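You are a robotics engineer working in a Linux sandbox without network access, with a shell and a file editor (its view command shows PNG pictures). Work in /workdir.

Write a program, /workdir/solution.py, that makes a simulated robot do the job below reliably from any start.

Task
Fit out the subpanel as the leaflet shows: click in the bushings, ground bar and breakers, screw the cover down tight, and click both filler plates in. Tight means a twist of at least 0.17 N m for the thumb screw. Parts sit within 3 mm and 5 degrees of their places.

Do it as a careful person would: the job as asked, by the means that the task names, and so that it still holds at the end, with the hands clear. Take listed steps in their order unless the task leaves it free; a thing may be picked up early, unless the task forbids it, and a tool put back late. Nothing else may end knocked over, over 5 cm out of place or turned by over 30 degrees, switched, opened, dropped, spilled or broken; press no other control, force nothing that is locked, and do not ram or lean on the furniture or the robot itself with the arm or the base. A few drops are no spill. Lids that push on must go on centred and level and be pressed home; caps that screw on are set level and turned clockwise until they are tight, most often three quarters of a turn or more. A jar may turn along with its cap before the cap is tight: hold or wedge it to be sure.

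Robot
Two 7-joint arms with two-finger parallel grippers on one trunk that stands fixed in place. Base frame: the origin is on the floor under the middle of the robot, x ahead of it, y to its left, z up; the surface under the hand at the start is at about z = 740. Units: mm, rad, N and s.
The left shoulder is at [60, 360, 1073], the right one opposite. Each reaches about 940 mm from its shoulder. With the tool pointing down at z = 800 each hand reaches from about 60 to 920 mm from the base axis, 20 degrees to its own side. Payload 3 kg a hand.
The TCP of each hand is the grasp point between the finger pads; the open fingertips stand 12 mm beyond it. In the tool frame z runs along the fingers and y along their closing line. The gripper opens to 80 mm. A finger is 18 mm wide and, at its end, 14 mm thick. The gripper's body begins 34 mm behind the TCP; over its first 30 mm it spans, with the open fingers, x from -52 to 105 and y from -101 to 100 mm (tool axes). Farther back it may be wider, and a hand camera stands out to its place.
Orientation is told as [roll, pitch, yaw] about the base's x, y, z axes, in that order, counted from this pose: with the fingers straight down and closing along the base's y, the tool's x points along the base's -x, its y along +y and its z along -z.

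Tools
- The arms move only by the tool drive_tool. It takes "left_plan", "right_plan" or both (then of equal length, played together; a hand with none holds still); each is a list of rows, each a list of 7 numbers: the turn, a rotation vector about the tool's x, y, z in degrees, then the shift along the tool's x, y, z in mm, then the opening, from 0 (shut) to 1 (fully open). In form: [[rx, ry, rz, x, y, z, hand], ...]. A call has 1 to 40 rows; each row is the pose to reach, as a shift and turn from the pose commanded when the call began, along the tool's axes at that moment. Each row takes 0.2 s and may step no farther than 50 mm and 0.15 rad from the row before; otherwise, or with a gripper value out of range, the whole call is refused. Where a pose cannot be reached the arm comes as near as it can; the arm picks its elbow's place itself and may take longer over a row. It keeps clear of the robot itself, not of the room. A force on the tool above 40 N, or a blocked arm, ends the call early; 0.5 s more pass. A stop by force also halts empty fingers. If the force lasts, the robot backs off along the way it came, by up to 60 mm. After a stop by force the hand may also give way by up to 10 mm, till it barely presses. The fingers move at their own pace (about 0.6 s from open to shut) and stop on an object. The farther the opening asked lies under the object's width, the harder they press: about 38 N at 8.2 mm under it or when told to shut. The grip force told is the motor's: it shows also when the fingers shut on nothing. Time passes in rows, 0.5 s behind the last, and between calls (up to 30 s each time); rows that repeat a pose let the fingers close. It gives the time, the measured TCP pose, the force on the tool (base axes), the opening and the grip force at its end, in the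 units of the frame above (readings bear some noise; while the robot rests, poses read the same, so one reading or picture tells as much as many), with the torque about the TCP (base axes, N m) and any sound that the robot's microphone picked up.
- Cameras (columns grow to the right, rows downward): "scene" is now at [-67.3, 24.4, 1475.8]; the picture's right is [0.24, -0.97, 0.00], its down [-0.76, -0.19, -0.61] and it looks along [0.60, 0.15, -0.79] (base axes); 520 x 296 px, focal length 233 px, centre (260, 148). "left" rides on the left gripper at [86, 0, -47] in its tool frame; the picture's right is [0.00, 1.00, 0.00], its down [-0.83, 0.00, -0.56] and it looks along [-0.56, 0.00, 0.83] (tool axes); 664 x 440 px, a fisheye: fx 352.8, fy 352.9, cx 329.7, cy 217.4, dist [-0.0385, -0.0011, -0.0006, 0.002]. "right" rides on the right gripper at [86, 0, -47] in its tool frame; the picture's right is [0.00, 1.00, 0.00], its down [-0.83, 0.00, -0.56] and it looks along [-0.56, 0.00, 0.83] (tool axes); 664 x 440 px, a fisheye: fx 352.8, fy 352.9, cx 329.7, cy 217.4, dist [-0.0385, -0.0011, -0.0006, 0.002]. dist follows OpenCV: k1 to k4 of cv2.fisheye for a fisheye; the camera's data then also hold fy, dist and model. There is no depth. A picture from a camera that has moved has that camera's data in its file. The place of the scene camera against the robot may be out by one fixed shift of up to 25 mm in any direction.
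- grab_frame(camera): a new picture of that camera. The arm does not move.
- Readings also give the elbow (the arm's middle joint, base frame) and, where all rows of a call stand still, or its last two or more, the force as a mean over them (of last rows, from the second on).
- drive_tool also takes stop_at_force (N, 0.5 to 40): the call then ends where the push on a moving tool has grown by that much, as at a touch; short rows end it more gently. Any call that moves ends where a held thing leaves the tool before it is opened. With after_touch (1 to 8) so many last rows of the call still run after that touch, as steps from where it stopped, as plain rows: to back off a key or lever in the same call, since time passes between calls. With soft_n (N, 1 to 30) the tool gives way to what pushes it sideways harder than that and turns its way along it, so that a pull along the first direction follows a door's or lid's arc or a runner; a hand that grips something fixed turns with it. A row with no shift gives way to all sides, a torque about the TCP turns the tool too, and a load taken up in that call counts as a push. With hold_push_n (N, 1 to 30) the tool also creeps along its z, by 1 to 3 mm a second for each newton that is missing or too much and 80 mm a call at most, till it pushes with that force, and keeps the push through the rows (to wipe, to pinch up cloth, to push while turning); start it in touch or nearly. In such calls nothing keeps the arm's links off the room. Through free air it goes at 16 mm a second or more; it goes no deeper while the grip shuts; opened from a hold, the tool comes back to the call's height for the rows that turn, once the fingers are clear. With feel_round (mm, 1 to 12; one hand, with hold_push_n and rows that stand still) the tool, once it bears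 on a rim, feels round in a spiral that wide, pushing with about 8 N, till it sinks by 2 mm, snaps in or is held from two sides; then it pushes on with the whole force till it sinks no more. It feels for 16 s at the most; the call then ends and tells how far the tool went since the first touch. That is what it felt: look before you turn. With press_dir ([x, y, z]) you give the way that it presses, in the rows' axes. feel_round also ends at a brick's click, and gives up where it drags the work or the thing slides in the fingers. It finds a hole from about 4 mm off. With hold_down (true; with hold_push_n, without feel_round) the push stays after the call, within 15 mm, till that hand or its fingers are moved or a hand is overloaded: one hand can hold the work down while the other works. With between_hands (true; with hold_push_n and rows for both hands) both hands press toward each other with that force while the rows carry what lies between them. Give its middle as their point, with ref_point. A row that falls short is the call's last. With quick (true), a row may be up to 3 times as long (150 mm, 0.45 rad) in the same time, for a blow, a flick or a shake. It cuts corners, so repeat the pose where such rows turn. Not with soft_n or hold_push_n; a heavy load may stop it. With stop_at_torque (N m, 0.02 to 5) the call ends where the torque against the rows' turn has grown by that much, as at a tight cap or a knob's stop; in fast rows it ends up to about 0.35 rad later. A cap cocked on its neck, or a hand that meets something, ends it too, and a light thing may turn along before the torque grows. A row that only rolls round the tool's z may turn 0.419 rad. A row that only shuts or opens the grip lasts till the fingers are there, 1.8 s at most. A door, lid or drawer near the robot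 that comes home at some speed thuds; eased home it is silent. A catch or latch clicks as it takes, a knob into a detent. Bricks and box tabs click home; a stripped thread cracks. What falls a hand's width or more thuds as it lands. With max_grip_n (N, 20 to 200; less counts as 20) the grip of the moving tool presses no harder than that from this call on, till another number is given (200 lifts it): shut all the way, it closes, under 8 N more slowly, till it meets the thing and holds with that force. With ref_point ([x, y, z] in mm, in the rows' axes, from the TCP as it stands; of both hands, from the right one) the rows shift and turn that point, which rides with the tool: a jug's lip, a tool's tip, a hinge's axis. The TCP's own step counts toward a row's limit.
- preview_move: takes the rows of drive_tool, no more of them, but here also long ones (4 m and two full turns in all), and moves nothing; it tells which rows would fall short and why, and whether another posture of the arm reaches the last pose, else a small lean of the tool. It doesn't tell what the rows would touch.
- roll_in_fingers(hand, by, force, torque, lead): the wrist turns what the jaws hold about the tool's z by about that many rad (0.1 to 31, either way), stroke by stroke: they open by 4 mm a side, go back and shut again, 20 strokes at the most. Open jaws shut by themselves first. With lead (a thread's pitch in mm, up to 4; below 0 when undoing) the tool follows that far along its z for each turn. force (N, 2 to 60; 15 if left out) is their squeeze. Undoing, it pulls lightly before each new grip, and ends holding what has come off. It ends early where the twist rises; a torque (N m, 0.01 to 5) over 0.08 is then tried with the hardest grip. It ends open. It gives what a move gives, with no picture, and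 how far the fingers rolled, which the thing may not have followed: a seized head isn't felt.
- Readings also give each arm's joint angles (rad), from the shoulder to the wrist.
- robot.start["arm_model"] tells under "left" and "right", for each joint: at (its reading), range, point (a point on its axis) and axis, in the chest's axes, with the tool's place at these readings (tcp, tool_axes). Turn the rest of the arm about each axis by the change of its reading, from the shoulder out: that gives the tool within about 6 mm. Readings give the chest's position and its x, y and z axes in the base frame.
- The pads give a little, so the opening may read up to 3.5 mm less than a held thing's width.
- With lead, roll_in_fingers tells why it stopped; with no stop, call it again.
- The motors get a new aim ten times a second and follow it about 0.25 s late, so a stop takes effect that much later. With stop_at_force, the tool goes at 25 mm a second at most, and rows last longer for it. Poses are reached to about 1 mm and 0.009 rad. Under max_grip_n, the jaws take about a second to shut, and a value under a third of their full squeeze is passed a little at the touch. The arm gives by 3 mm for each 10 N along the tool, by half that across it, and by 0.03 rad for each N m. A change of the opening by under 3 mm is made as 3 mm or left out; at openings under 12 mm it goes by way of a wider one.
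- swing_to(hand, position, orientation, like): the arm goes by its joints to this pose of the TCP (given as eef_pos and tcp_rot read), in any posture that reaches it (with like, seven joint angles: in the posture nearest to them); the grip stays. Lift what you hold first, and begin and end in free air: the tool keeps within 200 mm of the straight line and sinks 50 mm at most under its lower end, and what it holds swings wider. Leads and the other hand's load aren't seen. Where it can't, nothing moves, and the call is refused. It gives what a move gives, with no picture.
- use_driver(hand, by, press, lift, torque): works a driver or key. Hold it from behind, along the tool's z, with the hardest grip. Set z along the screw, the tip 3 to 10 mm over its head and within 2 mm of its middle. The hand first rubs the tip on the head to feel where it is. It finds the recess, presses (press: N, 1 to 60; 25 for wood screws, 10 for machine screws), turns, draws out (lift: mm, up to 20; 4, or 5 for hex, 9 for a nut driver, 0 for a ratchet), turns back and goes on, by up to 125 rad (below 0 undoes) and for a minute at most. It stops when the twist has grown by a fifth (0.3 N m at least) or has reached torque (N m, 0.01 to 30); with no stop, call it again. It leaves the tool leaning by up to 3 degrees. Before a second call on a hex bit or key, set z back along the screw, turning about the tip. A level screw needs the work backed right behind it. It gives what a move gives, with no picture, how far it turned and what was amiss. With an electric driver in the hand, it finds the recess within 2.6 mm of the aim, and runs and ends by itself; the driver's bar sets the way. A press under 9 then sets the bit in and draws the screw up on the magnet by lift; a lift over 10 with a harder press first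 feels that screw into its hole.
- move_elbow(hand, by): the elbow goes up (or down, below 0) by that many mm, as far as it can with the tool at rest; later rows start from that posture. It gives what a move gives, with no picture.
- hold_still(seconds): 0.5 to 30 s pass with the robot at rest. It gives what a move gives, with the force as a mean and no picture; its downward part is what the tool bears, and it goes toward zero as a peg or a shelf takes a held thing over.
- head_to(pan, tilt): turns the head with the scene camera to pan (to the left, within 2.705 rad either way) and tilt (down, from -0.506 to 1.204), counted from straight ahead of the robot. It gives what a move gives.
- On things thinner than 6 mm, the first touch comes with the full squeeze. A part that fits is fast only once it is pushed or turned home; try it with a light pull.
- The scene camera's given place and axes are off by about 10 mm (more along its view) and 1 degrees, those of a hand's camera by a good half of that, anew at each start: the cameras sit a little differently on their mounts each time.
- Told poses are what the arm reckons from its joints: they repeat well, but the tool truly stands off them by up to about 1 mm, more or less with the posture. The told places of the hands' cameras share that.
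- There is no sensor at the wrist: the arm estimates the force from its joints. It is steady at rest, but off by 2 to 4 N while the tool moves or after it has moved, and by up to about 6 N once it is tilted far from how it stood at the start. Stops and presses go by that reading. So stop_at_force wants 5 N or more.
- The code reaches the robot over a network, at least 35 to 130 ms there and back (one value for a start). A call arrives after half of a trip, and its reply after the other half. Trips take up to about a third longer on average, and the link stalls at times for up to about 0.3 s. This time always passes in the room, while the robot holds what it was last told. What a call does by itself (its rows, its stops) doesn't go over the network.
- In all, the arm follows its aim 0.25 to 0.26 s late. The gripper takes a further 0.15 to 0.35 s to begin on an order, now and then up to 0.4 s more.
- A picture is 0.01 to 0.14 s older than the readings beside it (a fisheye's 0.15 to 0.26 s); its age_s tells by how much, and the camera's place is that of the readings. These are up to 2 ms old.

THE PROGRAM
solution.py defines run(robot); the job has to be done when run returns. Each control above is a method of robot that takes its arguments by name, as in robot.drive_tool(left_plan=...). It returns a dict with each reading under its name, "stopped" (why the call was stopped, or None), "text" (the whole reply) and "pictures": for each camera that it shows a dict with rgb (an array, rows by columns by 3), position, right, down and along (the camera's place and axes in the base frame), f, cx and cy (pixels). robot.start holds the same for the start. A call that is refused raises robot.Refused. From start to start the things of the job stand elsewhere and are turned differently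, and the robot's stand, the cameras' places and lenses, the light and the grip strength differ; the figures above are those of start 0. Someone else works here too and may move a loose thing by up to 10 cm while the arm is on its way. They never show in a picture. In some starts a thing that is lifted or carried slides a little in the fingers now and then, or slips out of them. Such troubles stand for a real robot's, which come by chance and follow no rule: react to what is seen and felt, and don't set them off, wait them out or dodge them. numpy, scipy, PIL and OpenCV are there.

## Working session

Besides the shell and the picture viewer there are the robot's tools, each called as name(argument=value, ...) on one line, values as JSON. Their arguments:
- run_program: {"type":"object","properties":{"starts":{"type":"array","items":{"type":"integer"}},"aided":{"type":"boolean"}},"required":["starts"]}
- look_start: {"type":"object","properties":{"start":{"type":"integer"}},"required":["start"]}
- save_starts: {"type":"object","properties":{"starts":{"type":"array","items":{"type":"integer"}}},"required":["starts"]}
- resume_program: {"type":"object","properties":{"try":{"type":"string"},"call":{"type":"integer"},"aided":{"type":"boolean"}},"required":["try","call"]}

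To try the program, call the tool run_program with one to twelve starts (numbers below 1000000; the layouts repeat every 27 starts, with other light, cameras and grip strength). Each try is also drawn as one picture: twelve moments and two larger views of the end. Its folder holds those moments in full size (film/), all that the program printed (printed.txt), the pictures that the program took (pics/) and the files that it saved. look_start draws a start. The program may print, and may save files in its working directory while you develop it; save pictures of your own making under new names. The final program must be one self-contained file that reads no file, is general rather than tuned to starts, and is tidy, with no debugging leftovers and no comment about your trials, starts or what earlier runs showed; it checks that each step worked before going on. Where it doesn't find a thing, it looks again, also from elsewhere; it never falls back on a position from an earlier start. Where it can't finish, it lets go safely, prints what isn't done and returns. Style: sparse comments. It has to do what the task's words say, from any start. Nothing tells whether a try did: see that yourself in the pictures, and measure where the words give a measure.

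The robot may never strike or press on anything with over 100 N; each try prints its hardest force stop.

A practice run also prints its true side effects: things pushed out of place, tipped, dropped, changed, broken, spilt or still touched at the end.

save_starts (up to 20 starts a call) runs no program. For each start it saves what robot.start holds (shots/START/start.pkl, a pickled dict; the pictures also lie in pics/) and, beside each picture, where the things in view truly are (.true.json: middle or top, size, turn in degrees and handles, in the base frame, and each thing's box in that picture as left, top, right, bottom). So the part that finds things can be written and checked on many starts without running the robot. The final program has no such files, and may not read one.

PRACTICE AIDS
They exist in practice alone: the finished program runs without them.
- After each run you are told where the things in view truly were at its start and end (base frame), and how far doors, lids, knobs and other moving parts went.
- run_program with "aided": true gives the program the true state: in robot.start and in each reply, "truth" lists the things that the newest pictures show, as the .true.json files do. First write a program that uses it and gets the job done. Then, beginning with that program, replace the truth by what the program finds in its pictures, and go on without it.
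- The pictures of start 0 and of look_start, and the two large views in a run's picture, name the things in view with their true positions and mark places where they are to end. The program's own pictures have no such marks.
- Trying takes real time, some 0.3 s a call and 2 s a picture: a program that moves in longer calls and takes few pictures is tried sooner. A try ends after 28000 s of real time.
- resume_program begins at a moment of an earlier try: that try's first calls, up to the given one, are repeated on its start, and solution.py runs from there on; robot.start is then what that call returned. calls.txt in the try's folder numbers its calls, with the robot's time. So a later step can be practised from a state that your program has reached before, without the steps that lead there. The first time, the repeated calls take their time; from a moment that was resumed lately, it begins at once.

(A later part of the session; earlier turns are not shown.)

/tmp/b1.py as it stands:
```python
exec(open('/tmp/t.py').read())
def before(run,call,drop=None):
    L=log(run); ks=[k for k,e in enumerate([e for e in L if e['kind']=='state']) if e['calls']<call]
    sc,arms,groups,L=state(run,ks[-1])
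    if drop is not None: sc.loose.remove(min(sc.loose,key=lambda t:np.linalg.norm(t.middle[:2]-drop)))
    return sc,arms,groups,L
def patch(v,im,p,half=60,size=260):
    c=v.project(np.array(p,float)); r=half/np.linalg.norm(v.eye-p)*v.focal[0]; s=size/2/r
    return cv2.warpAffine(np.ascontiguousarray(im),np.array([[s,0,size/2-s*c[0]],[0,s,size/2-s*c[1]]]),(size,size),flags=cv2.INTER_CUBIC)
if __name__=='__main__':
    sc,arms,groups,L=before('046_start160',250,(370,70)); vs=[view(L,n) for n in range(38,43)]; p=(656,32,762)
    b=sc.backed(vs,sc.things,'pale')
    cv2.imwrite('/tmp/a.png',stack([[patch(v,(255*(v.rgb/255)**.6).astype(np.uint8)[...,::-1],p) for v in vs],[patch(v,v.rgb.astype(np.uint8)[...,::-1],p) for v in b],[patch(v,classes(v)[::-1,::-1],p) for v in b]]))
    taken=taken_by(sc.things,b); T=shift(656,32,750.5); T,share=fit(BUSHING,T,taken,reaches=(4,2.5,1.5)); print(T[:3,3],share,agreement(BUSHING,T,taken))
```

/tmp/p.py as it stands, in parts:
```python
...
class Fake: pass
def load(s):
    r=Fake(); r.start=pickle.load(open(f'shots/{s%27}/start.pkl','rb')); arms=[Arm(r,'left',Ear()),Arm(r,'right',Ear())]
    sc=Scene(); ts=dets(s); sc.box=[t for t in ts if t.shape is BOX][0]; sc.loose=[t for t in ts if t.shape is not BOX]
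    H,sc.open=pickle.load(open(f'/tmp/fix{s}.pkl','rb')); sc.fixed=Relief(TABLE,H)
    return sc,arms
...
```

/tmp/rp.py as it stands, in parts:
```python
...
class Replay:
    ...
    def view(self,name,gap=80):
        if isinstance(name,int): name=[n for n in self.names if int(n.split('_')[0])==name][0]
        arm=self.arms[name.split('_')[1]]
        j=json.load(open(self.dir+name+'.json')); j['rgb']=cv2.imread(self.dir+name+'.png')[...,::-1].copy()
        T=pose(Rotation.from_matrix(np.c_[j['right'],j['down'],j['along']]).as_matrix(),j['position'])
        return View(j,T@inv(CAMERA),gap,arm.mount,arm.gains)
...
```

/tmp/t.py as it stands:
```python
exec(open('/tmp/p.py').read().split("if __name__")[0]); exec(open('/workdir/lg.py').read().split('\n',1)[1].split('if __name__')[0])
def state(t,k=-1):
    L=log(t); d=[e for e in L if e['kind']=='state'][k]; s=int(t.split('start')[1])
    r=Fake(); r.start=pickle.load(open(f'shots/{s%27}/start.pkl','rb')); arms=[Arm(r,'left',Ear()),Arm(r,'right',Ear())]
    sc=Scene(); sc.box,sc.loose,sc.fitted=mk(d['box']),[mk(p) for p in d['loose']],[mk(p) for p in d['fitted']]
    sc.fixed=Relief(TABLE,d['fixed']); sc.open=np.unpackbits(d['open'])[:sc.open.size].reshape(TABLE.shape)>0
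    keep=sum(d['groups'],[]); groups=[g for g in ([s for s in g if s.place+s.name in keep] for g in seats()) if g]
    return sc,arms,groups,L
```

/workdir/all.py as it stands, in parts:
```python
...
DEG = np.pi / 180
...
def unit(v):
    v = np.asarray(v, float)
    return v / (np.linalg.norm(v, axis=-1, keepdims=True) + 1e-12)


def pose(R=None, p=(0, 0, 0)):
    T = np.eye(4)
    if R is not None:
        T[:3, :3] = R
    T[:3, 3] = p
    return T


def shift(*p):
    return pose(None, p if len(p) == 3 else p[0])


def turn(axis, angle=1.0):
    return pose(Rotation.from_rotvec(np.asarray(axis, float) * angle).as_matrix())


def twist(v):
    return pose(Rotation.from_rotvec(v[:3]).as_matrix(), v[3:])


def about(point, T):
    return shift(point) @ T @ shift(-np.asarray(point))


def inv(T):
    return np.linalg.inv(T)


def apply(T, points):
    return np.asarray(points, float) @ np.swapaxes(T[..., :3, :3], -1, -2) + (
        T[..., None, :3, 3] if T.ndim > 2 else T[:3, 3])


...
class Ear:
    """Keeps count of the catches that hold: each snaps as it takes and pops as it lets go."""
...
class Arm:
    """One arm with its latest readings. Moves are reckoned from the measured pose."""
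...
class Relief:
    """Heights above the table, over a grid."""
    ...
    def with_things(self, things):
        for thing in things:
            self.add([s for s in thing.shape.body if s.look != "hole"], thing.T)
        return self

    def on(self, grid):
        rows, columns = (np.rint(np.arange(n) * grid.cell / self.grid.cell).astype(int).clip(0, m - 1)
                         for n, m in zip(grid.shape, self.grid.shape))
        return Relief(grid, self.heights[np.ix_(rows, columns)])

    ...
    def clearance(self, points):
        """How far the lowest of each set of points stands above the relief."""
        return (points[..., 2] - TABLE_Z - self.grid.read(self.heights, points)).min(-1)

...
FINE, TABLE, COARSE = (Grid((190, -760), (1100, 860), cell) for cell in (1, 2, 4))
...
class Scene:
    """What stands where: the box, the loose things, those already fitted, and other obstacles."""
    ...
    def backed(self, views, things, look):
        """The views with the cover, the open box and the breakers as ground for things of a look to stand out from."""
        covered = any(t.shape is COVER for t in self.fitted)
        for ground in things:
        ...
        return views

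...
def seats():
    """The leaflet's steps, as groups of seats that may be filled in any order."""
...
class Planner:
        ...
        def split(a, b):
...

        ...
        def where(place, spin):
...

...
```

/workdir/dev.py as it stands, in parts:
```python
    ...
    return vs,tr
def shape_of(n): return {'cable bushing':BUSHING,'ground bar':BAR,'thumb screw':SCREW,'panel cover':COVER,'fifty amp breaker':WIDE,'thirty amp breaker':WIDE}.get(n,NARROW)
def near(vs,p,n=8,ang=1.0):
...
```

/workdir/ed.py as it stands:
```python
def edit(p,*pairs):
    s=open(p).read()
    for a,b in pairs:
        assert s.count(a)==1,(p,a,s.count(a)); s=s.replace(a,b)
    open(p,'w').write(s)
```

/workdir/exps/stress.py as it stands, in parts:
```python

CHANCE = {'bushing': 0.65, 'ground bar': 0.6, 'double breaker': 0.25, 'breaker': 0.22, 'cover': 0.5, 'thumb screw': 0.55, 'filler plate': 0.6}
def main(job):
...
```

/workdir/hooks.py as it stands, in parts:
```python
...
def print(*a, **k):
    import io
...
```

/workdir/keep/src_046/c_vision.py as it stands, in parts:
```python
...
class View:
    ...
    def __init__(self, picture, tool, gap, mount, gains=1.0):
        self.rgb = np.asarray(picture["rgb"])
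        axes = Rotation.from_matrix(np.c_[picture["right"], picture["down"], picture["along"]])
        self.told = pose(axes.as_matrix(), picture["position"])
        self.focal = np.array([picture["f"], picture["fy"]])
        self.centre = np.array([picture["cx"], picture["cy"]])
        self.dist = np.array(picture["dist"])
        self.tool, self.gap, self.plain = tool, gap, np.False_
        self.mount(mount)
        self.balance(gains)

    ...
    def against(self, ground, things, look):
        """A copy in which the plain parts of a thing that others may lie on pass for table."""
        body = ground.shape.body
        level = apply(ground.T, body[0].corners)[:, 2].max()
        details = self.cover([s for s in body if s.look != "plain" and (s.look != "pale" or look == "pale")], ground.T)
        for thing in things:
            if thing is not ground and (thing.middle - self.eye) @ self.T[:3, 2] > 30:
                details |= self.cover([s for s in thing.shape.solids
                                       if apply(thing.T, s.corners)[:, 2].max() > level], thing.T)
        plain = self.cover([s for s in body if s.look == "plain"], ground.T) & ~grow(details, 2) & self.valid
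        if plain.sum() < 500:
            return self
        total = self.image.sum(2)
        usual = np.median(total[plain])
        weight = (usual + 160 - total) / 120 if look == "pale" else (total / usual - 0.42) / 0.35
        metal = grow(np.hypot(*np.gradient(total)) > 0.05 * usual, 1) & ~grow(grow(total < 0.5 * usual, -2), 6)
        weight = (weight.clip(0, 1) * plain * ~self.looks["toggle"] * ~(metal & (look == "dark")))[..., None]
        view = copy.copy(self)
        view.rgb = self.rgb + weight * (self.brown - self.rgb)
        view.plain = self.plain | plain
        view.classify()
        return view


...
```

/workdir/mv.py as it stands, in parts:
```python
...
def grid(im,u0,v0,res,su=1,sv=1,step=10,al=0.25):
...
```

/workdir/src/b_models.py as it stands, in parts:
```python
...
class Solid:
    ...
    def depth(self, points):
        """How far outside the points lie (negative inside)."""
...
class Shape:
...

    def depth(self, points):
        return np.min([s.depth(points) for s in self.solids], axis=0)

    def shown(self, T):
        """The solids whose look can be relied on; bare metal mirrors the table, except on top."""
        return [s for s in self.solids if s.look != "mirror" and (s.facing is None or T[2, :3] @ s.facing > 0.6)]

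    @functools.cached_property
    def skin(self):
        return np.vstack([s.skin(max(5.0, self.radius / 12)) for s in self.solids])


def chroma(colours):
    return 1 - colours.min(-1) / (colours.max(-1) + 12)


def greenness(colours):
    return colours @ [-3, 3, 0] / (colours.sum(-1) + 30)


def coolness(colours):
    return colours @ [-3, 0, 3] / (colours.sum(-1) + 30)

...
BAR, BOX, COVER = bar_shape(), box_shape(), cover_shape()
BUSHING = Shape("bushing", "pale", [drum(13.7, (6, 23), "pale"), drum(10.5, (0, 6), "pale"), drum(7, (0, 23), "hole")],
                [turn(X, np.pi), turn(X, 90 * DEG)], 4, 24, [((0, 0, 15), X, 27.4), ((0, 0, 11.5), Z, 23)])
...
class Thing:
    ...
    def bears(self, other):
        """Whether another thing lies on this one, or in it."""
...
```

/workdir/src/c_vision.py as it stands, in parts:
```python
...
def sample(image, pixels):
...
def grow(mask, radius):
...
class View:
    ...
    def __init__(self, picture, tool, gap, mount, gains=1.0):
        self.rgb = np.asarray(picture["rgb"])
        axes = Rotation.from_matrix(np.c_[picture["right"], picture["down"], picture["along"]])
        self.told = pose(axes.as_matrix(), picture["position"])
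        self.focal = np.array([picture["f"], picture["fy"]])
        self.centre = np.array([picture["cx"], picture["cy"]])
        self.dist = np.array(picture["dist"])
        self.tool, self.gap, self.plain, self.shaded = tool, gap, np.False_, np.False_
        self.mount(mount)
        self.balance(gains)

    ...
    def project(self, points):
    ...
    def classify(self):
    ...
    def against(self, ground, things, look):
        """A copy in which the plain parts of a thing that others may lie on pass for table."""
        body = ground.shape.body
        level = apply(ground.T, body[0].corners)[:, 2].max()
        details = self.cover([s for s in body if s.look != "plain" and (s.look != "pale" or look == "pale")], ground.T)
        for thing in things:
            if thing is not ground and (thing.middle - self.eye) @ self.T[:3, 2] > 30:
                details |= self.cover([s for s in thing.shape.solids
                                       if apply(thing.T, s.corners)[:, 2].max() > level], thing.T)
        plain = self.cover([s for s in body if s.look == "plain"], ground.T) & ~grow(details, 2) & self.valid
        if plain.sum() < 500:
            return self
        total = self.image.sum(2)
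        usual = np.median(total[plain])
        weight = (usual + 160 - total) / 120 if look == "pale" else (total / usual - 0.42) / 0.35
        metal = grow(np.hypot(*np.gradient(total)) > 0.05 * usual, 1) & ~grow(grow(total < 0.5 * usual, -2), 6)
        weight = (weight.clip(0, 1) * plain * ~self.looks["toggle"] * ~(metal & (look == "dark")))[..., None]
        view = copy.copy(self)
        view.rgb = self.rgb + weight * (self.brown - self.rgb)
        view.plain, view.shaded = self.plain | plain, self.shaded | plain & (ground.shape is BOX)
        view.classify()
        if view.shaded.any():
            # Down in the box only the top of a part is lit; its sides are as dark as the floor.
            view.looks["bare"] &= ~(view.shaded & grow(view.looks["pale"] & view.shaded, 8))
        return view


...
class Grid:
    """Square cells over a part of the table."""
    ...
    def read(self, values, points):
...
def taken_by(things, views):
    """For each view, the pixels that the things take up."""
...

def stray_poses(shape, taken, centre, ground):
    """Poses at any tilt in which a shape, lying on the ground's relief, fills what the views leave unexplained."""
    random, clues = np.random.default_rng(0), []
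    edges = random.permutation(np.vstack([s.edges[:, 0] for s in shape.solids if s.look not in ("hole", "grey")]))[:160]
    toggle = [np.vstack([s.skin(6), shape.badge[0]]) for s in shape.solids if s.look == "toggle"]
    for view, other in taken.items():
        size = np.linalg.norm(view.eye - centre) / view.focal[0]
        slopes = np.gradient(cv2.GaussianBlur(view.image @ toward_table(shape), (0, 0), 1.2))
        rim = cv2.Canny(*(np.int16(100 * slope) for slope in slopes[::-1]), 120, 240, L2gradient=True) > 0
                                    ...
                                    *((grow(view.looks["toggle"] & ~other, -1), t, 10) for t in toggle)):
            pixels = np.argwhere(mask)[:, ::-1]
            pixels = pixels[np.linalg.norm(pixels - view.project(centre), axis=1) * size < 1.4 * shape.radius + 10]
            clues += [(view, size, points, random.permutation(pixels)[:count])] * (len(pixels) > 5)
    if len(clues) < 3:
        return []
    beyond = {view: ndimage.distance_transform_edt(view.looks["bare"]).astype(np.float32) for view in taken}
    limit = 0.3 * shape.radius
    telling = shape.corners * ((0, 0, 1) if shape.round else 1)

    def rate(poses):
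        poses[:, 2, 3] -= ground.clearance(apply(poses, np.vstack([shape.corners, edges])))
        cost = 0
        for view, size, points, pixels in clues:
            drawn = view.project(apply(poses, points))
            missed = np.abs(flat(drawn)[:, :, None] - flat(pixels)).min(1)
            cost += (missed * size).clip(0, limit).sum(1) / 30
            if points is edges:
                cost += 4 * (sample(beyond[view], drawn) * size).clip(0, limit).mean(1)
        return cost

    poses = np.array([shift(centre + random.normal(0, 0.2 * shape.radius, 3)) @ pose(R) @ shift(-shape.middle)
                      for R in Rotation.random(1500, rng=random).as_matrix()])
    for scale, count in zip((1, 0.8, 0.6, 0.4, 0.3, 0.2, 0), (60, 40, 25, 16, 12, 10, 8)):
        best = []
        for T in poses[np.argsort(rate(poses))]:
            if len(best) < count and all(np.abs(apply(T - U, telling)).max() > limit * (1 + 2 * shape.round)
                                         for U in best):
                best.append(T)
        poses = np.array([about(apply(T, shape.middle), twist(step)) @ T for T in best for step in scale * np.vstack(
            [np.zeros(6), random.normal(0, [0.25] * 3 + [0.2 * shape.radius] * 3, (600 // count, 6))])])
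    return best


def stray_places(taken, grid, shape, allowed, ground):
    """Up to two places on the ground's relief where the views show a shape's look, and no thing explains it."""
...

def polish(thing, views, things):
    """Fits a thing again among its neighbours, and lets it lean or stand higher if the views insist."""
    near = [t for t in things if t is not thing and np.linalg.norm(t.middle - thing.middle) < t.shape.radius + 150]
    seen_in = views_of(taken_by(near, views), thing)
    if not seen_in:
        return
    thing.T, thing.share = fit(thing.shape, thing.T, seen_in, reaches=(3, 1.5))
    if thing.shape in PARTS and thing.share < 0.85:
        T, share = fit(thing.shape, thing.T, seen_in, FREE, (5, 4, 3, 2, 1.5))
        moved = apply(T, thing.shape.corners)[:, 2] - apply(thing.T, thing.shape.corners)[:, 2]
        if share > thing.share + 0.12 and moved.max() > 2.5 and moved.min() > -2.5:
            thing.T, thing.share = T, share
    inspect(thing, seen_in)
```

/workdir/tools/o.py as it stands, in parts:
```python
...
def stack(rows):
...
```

```bash
cd /workdir && export OMP_NUM_THREADS=1 && cat > /tmp/dr.py <<'E'
exec(open('/tmp/b1.py').read().split("if __name__")[0])
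TN={'bushing':'cable bushing','ground bar':'ground bar','cover':'panel cover','thumb screw':'thumb screw','filler plate':'filler plate','breaker':'breaker','double breaker':'amp breaker'}
def scene_of(d,run):
    s=int(run.split('start')[1]); r=Fake(); r.start=pickle.load(open(f'shots/{s%27}/start.pkl','rb')); arms=[Arm(r,'left',Ear()),Arm(r,'right',Ear())]
    sc=Scene(); sc.box,sc.loose,sc.fitted=mk(d['box']),[mk(p) for p in d['loose']],[mk(p) for p in d['fitted']]
    sc.fixed=Relief(TABLE,d['fixed']); sc.open=np.unpackbits(d['open'])[:sc.open.size].reshape(TABLE.shape)>0
    keep=sum(d['groups'],[]); groups=[g for g in ([s for s in g if s.place+s.name in keep] for g in seats()) if g]
    return sc,arms,groups
def drops(pattern):
    for f in sorted(glob.glob(f'/workdir/runs/{pattern}/log.pkl')):
        run=f.split('/')[3]; L=log(run)
        for d in [e for e in L if e['kind']=='drop']:
            sc,arms,groups=scene_of(d,run); ns=list(range(d['n']+1,d['n']+6))
            tr={tuple(t['centre']):t for e in L if e['kind']=='view' and e['n'] in ns for t in e['truth'] if TN[d['shape']] in t['name']}
            new=[t for t in tr.values() if all(np.linalg.norm(u.middle-t['centre'])>6 for u in sc.things if u.shape.name==d['shape'])]
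            yield run,L,d,sc,arms,groups,ns,min(new,key=lambda t:np.linalg.norm(d['place'][:2]-t['centre'][:2]),default=None)
if __name__=='__main__':
    rows=[]
    for run,L,d,sc,arms,groups,ns,t in drops(sys.argv[1]):
        p=np.array(t['centre'] if t else (*d['place'][:2],760),float); b=apply(inv(sc.box.T),p)
        print(run,d['n'],d['how'],d['name'],t and (t['centre'],t['yaw'],t['tilt']),b.round())
        if np.all(np.abs(b[:2])<(175,115)):
            ims=[patch(v,(255*(v.rgb/255)**.7).astype(np.uint8)[...,::-1],p,SH[d['shape']].radius*1.1+22,200) for v in (view(L,n) for n in ns[:3])]
            cv2.putText(ims[0],f'{run[-3:]}:{d["n"]}',(3,16),0,0.55,(0,255,255),2); rows.append(np.hstack(ims))
    cv2.imwrite('/tmp/a.png',stack([rows[k:k+2] for k in range(0,len(rows),2)]))
E
python /tmp/dr.py '047*'
```

```text
047_start161 34 descent bushing ([661.0, 160.0, 757.0], -37.0, 0) [-29.  70.  17.]
047_start161 41 way bushing ([379.0, 189.0, 753.0], 146.0, 90) [ -59. -212.   13.]
047_start163 32 hover bushing ([649.0, -15.0, 764.0], -176.0, 90) [-5. 59. 24.]
047_start163 66 descent bushing ([662.0, -50.0, 761.0], 63.0, 67) [30. 72. 21.]
047_start163 318 way bushing None [  49. -191.   20.]
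047_start165 32 descent bushing ([661.0, 110.0, 757.0], 62.0, 0) [-30.  70.  17.]
047_start165 61 descent bushing ([661.0, 50.0, 757.0], -60.0, 0) [30. 70. 17.]
047_start167 74 descent ground bar ([517.0, 80.0, 761.0], -90.0, 45) [  0. -73.  21.]
047_start167 113 descent orange double breaker ([590.0, 175.0, 800.0], -90.0, 0) [-95.   0.  60.]
047_start167 192 way filler plate ([668.0, -299.0, 749.0], 137.0, 90) [379.  78.   9.]
047_start167 208 way filler plate ([382.0, 80.0, 751.0], -29.0, 0) [   0. -208.   11.]
```

View /tmp/a.png

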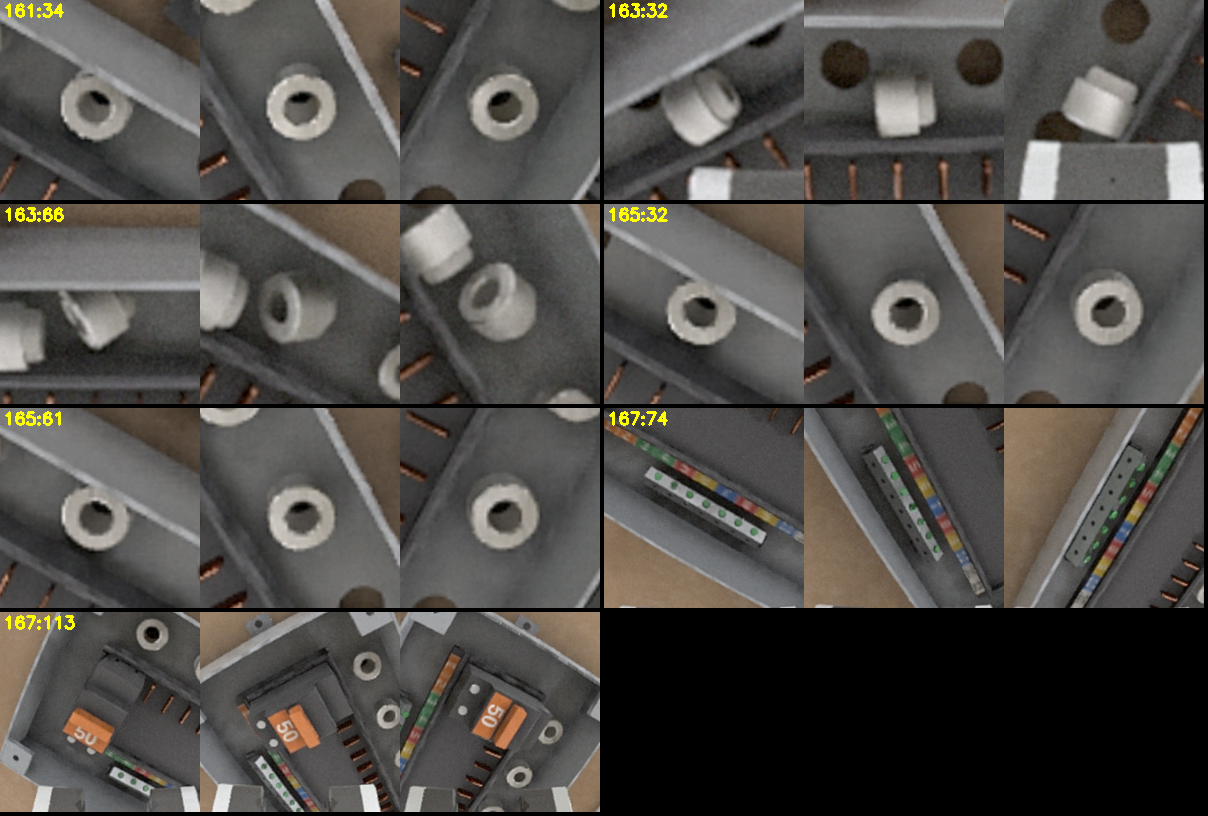

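```bash
cd /workdir && export OMP_NUM_THREADS=1 && python - <<'E'
from ed import edit
edit('src/c_vision.py',
("""        view.plain, view.shaded = self.plain | plain, self.shaded | plain & (ground.shape is BOX)
        view.classify()
        if view.shaded.any():
            # Down in the box only the top of a part is lit; its sides are as dark as the floor.
            view.looks["bare"] &= ~(view.shaded & grow(view.looks["pale"] & view.shaded, 8))
        return view
""","""        view.plain = self.plain | plain
        view.classify()
        return view
"""),
("self.tool, self.gap, self.plain, self.shaded = tool, gap, np.False_, np.False_","self.tool, self.gap, self.plain = tool, gap, np.False_"),
("""    poses = np.array([shift(centre + random.normal(0, 0.2 * shape.radius, 3)) @ pose(R) @ shift(-shape.middle)
                      for R in Rotation.random(1500, rng=random).as_matrix()])
    for scale, count in zip((1, 0.8, 0.6, 0.4, 0.3, 0.2, 0), (60, 40, 25, 16, 12, 10, 8)):
        best = []
        for T in poses[np.argsort(rate(poses))]:
            if len(best) < count and all(np.abs(apply(T - U, telling)).max() > limit * (1 + 2 * shape.round)
                                         for U in best):
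                best.append(T)
        poses = np.array([about(apply(T, shape.middle), twist(step)) @ T for T in best for step in scale * np.vstack(
            [np.zeros(6), random.normal(0, [0.25] * 3 + [0.2 * shape.radius] * 3, (600 // count, 6))])])
    return best
""","""    return best_poses(shape, centre, rate, random)
"""),
("""    telling = shape.corners * ((0, 0, 1) if shape.round else 1)
""",""),
("""def stray_poses(""",'''def best_poses(shape, centre, rate, random, scales=(1, 0.8, 0.6, 0.4, 0.3, 0.2, 0)):
    """A few unlike poses near a place, at any tilt, that have the lowest rates."""
    telling, unlike = (shape.corners * Z, 0.9) if shape.round else (shape.corners, 0.3)
    poses = np.array([shift(centre + random.normal(0, 0.2 * shape.radius, 3)) @ pose(R) @ shift(-shape.middle)
                      for R in Rotation.random(1500, rng=random).as_matrix()])
    for scale, count in itertools.zip_longest(scales, (60, 40, 25, 16, 12, 10), fillvalue=8):
        best = []
        for T in poses[np.argsort(rate(poses))]:
            if len(best) < count and all(np.abs(apply(T - U, telling)).max() > unlike * shape.radius for U in best):
                best.append(T)
        poses = np.array([about(apply(T, shape.middle), twist(step)) @ T for T in best for step in scale * np.vstack(
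            [np.zeros(6), random.normal(0, [0.25] * 3 + [0.2 * shape.radius] * 3, (600 // count, 6))])])
    return best


def stray_poses('''),
("""def polish(""",'''def detect_shaded(taken, places, shape, ground):
    """A pale thing at one of the places down in the box, where only faces that look up are lit; or None."""
    points, normals, solid = shape.surface
    pale = {view: cv2.GaussianBlur(np.float32((2 * view.looks["pale"] - 1) * (view.valid & ~other)), (0, 0), 1)
            for view, other in taken.items()}

    def match(poses):
        """How much of the lit faces the views show pale and of the bore dark, and how much they could."""
        at, facing = apply(poses, points), normals @ poses[:, :3, :3].swapaxes(1, 2)
        lit = np.where(solid, np.clip(1.6 * facing[..., 2] + 0.15, 0, 1), -1)
        shown = [lit * (unit(view.eye - at) * facing).sum(2).clip(0) * sample(image, view.project(at))
                 for view, image in pale.items()]
        return np.mean(shown, axis=(0, 2)), np.abs(shown).mean((0, 2))

    def rate(poses):
        gap = ground.clearance(apply(poses, points))
        poses[:, 2, 3] += gap.clip(-7, 1) - gap
        return -match(poses)[0]

    poses = np.array([best_poses(shape, centre, rate, np.random.default_rng(0),
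                                 (1, 0.8, 0.6, 0.4, 0.3, 0.2, 0.15, 0.1, 0))[0] for centre in places])
    score, most = match(poses)
    k = score.argmax()
    return poses[k], score[k], most[k]


def polish('''))
edit('src/b_models.py',
("""    @functools.cached_property
    def skin(self):
""",'''    @functools.cached_property
    def surface(self):
        """Points spread evenly over the outside, their normals, and which of them are not over a hole."""
        faces = np.vstack([s.faces for s in self.solids if s.look != "hole"])
        normals = np.cross(faces[:, 1] - faces[:, 0], faces[:, 2] - faces[:, 0])
        areas, random = np.linalg.norm(normals, axis=1), np.random.default_rng(0)
        k = np.searchsorted(np.cumsum(areas), (np.arange(700) + 0.5) / 700 * areas.sum())
        points, normals = (faces[k] * random.dirichlet((1, 1, 1), len(k))[..., None]).sum(1), unit(normals[k])
        normals[self.depth(points + 0.1 * normals) < 0] *= -1
        points, normals = (a[self.depth(points + 0.1 * normals) > 0] for a in (points, normals))
        return points, normals, np.all([s.depth(points) > 0.01 for s in self.solids if s.look == "hole"], axis=0)

    @functools.cached_property
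    def skin(self):
'''))
E
cat > /tmp/sh.py <<'E'
exec(open('/tmp/dr.py').read().split("if __name__=='__main__':\n    rows")[0])
import re
def looks(run):
    for l in open(f'/workdir/runs/{run}/full.txt'):
        m=re.match(r'\s+\[\d+\|(\d+)\] look \[.*?\] \[(.*?)\]',l)
        if m: yield int(m.group(1)),np.array(m.group(2).split(),float)
def cases():
    for run in ('047_start161','047_start163','047_start165','046_start160'):
        L=log(run); sc,_,_=scene_of([e for e in L if e['kind']=='state'][0],run); seen=collections.Counter()
        for n,p in looks(run):
            tr={tuple(t['centre']):t for e in L if e['kind']=='view' and n-5<e['n']<=n for t in e.get('truth',[]) if 'bushing' in t['name']}
            if '160' in run: tr={c:dict(centre=c,tilt=0) for c in ((656,32,762),(661,160,756),(661,100,756),(661,220,756))}
            inb=[t for t in tr.values() if sc.box.bears(Thing(BUSHING,shift(t['centre'])))]
            for t in inb:
                if t['centre'][2]>756.5 and np.linalg.norm(p[:2]-t['centre'][:2])<130 and seen[tuple(t['centre'])]<3:
                    seen[tuple(t['centre'])]+=1
                    sc.fitted=[Thing(BUSHING,shift(u['centre'])@turn(X,u['tilt']*DEG)@shift(-BUSHING.middle)) for u in inb if u is not t]
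                    yield run,L,n,p,sc,t
if __name__=='__main__':
    ims=[]
    for run,L,n,p,sc,t in cases():
        vs=[view(L,k) for k in range(n-4,n+1)]; t0=time.time(); sure=sc.things
        taken,ground=taken_by(sure,sc.backed(vs,sure,'pale')),sc.fixed.on(FINE).with_things(sure); grid=Grid(p-170,p+170,3)
        places=stray_places(taken,grid,BUSHING,TABLE.read(sc.open,grid.points(0)),ground)
        if not places: print(run,n,'no places',t['centre']); continue
        T,score,most=detect_shaded(taken,places,BUSHING,ground)
        print(run[-3:],n,t['centre'],t['tilt'],'err',(apply(T,BUSHING.middle)-t['centre']).round(1),'tilt',int(np.arccos(T[2,2])/DEG),f'{score:.3f} {score/most:.2f} {time.time()-t0:.0f}s',[int(np.linalg.norm((q-t['centre'])[:2])) for q in places],flush=True)
E
python /tmp/sh.py
```

```text
161 39 [661.0, 160.0, 757.0] 0 err [ 0.5 -0.4 -0.6] tilt 176 0.129 0.87 6s [8, 180]
163 37 [649.0, -15.0, 764.0] 90 err [-0.1  1.1 -0. ] tilt 95 0.106 0.76 7s [7, 75]
163 59 [649.0, -15.0, 764.0] 90 err [-0.6  0.2 -0.9] tilt 94 0.136 0.83 7s [3, 75]
163 64 [649.0, -15.0, 764.0] 90 err [-0.5  1.7  0.9] tilt 95 0.132 0.83 5s [5, 74]
163 71 [662.0, -50.0, 761.0] 67 err [-0.9 -0.   1.6] tilt 88 0.099 0.64 7s [5, 85]
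163 93 [662.0, -50.0, 761.0] 67 err [-3.4 -0.8 -2.1] tilt 93 0.078 0.55 6s [9, 83]
163 98 [662.0, -50.0, 761.0] 67 err [-2.1 -2.1 -2.2] tilt 84 0.073 0.55 5s [10, 83]
163 195 [649.0, -16.0, 764.0] 90 err [111.   27.3 -11.7] tilt 177 0.153 0.92 6s [113, 6]
163 218 [649.0, -16.0, 764.0] 90 err [-0.6  0.4  1.3] tilt 87 0.137 0.85 6s [3, 77]
163 223 [649.0, -16.0, 764.0] 90 err [-0.2  0.9  0.6] tilt 93 0.133 0.82 6s [6, 75]
163 265 [674.0, -80.0, 764.0] 90 err [-1.2 -1.2 -0.7] tilt 96 0.048 0.65 7s [2, 101]
163 271 [674.0, -80.0, 764.0] 90 err [-0.   0.3 -0.3] tilt 88 0.057 0.81 7s [3, 100]
163 276 [674.0, -80.0, 764.0] 90 err [-1.2  1.  -4.3] tilt 95 0.060 0.69 6s [3, 100]
165 37 [661.0, 110.0, 757.0] 0 err [ 0.1 -0.4  0.6] tilt 177 0.134 0.89 6s [8, 140]
165 59 [661.0, 110.0, 757.0] 0 err [-0.3 -1.1  1.2] tilt 175 0.123 0.88 6s [9, 117]
165 66 [661.0, 110.0, 757.0] 0 err [-0.2  0.7 -0.8] tilt 4 0.130 0.94 6s [243, 9]
165 66 [661.0, 50.0, 757.0] 0 err [ 0.2  1.  -0.7] tilt 3 0.129 0.90 6s [188, 9]
160 42 (656, 32, 762) 0 err [-0.3  0.8 -1.2] tilt 3 0.137 0.89 6s [138, 8]
160 69 (656, 32, 762) 0 err [-0.8  0.3 -0.9] tilt 2 0.123 0.83 4s [10]
160 84 (656, 32, 762) 0 err [-144.5    7.    -4.9] tilt 90 0.075 0.74 7s [145, 165]
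```

```bash
cd /workdir; wc -l src/*.py; ls; ls runs | tail -20; cat build.py
```

```text
   168 src/a_core.py
   237 src/b_models.py
   634 src/c_vision.py
   145 src/d_arm.py
   197 src/e_scene.py
   732 src/f_plan.py
   572 src/g_job.py
  2685 total
all.py
box0.pkl
build.py
cal0.pkl
cal0r.pkl
dev.py
ed.py
ex.sh
exp.py
exps
f.sh
hooks.py
keep
key.py
lg.py
mv.py
old
pics
runs
shots
show.py
show2.py
solution.py
src
start0
t6.py
t9.py
tools
tr.py
v
withmodel.py
xlib.py
042_start145
042_start146
043_start0
044_start141
045_start148
045_start149
045_start150
045_start151
045_start152
045_start153
046_start155
046_start156
046_start157
046_start158
046_start159
046_start160
047_start161
047_start163
047_start165
047_start167
"""build.py [steps=N] [until=shape] [skip=a,b] [resume=try:call] | final"""
import sys,glob,pickle,zlib,base64
src=''.join(open(f).read() for f in sorted(glob.glob('/workdir/src/*.py')))
o=dict(a.split('=') for a in sys.argv[1:] if '=' in a)
if 'final' in sys.argv:
    src=''.join(l for l in src.splitlines(True) if not l.strip().startswith('self.note('))
else:
    res=None
    if 'resume' in o:
        res={}
        for r in o['resume'].split(','):
            t,c=r.split(':'); dr=glob.glob(f'/workdir/runs/{t}*')[0]; d=[e for e in pickle.load(open(dr+'/log.pkl','rb')) if e['kind']=='state' and e['calls']==int(c)][0]
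            d['arm_model']=pickle.load(open(f"/workdir/shots/{int(dr.split('start')[1].split('_')[0])%27}/start.pkl",'rb'))['arm_model']
            res[[float(l.split()[1]) for l in open(dr+'/calls.txt') if l.split()[0]==c][0]]=d
        res=base64.b64encode(zlib.compress(pickle.dumps(res))).decode()
    src+=open('/workdir/hooks.py').read()+f"\nSTEPS={o.get('steps',999)}; UNTIL={o.get('until')!r}; SKIP={o.get('skip','').split(',')!r}; RESUME={res!r}\n"
open('/workdir/solution.py','w').write(src); compile(src,'s','exec'); print(len(src.splitlines()),'lines')
```

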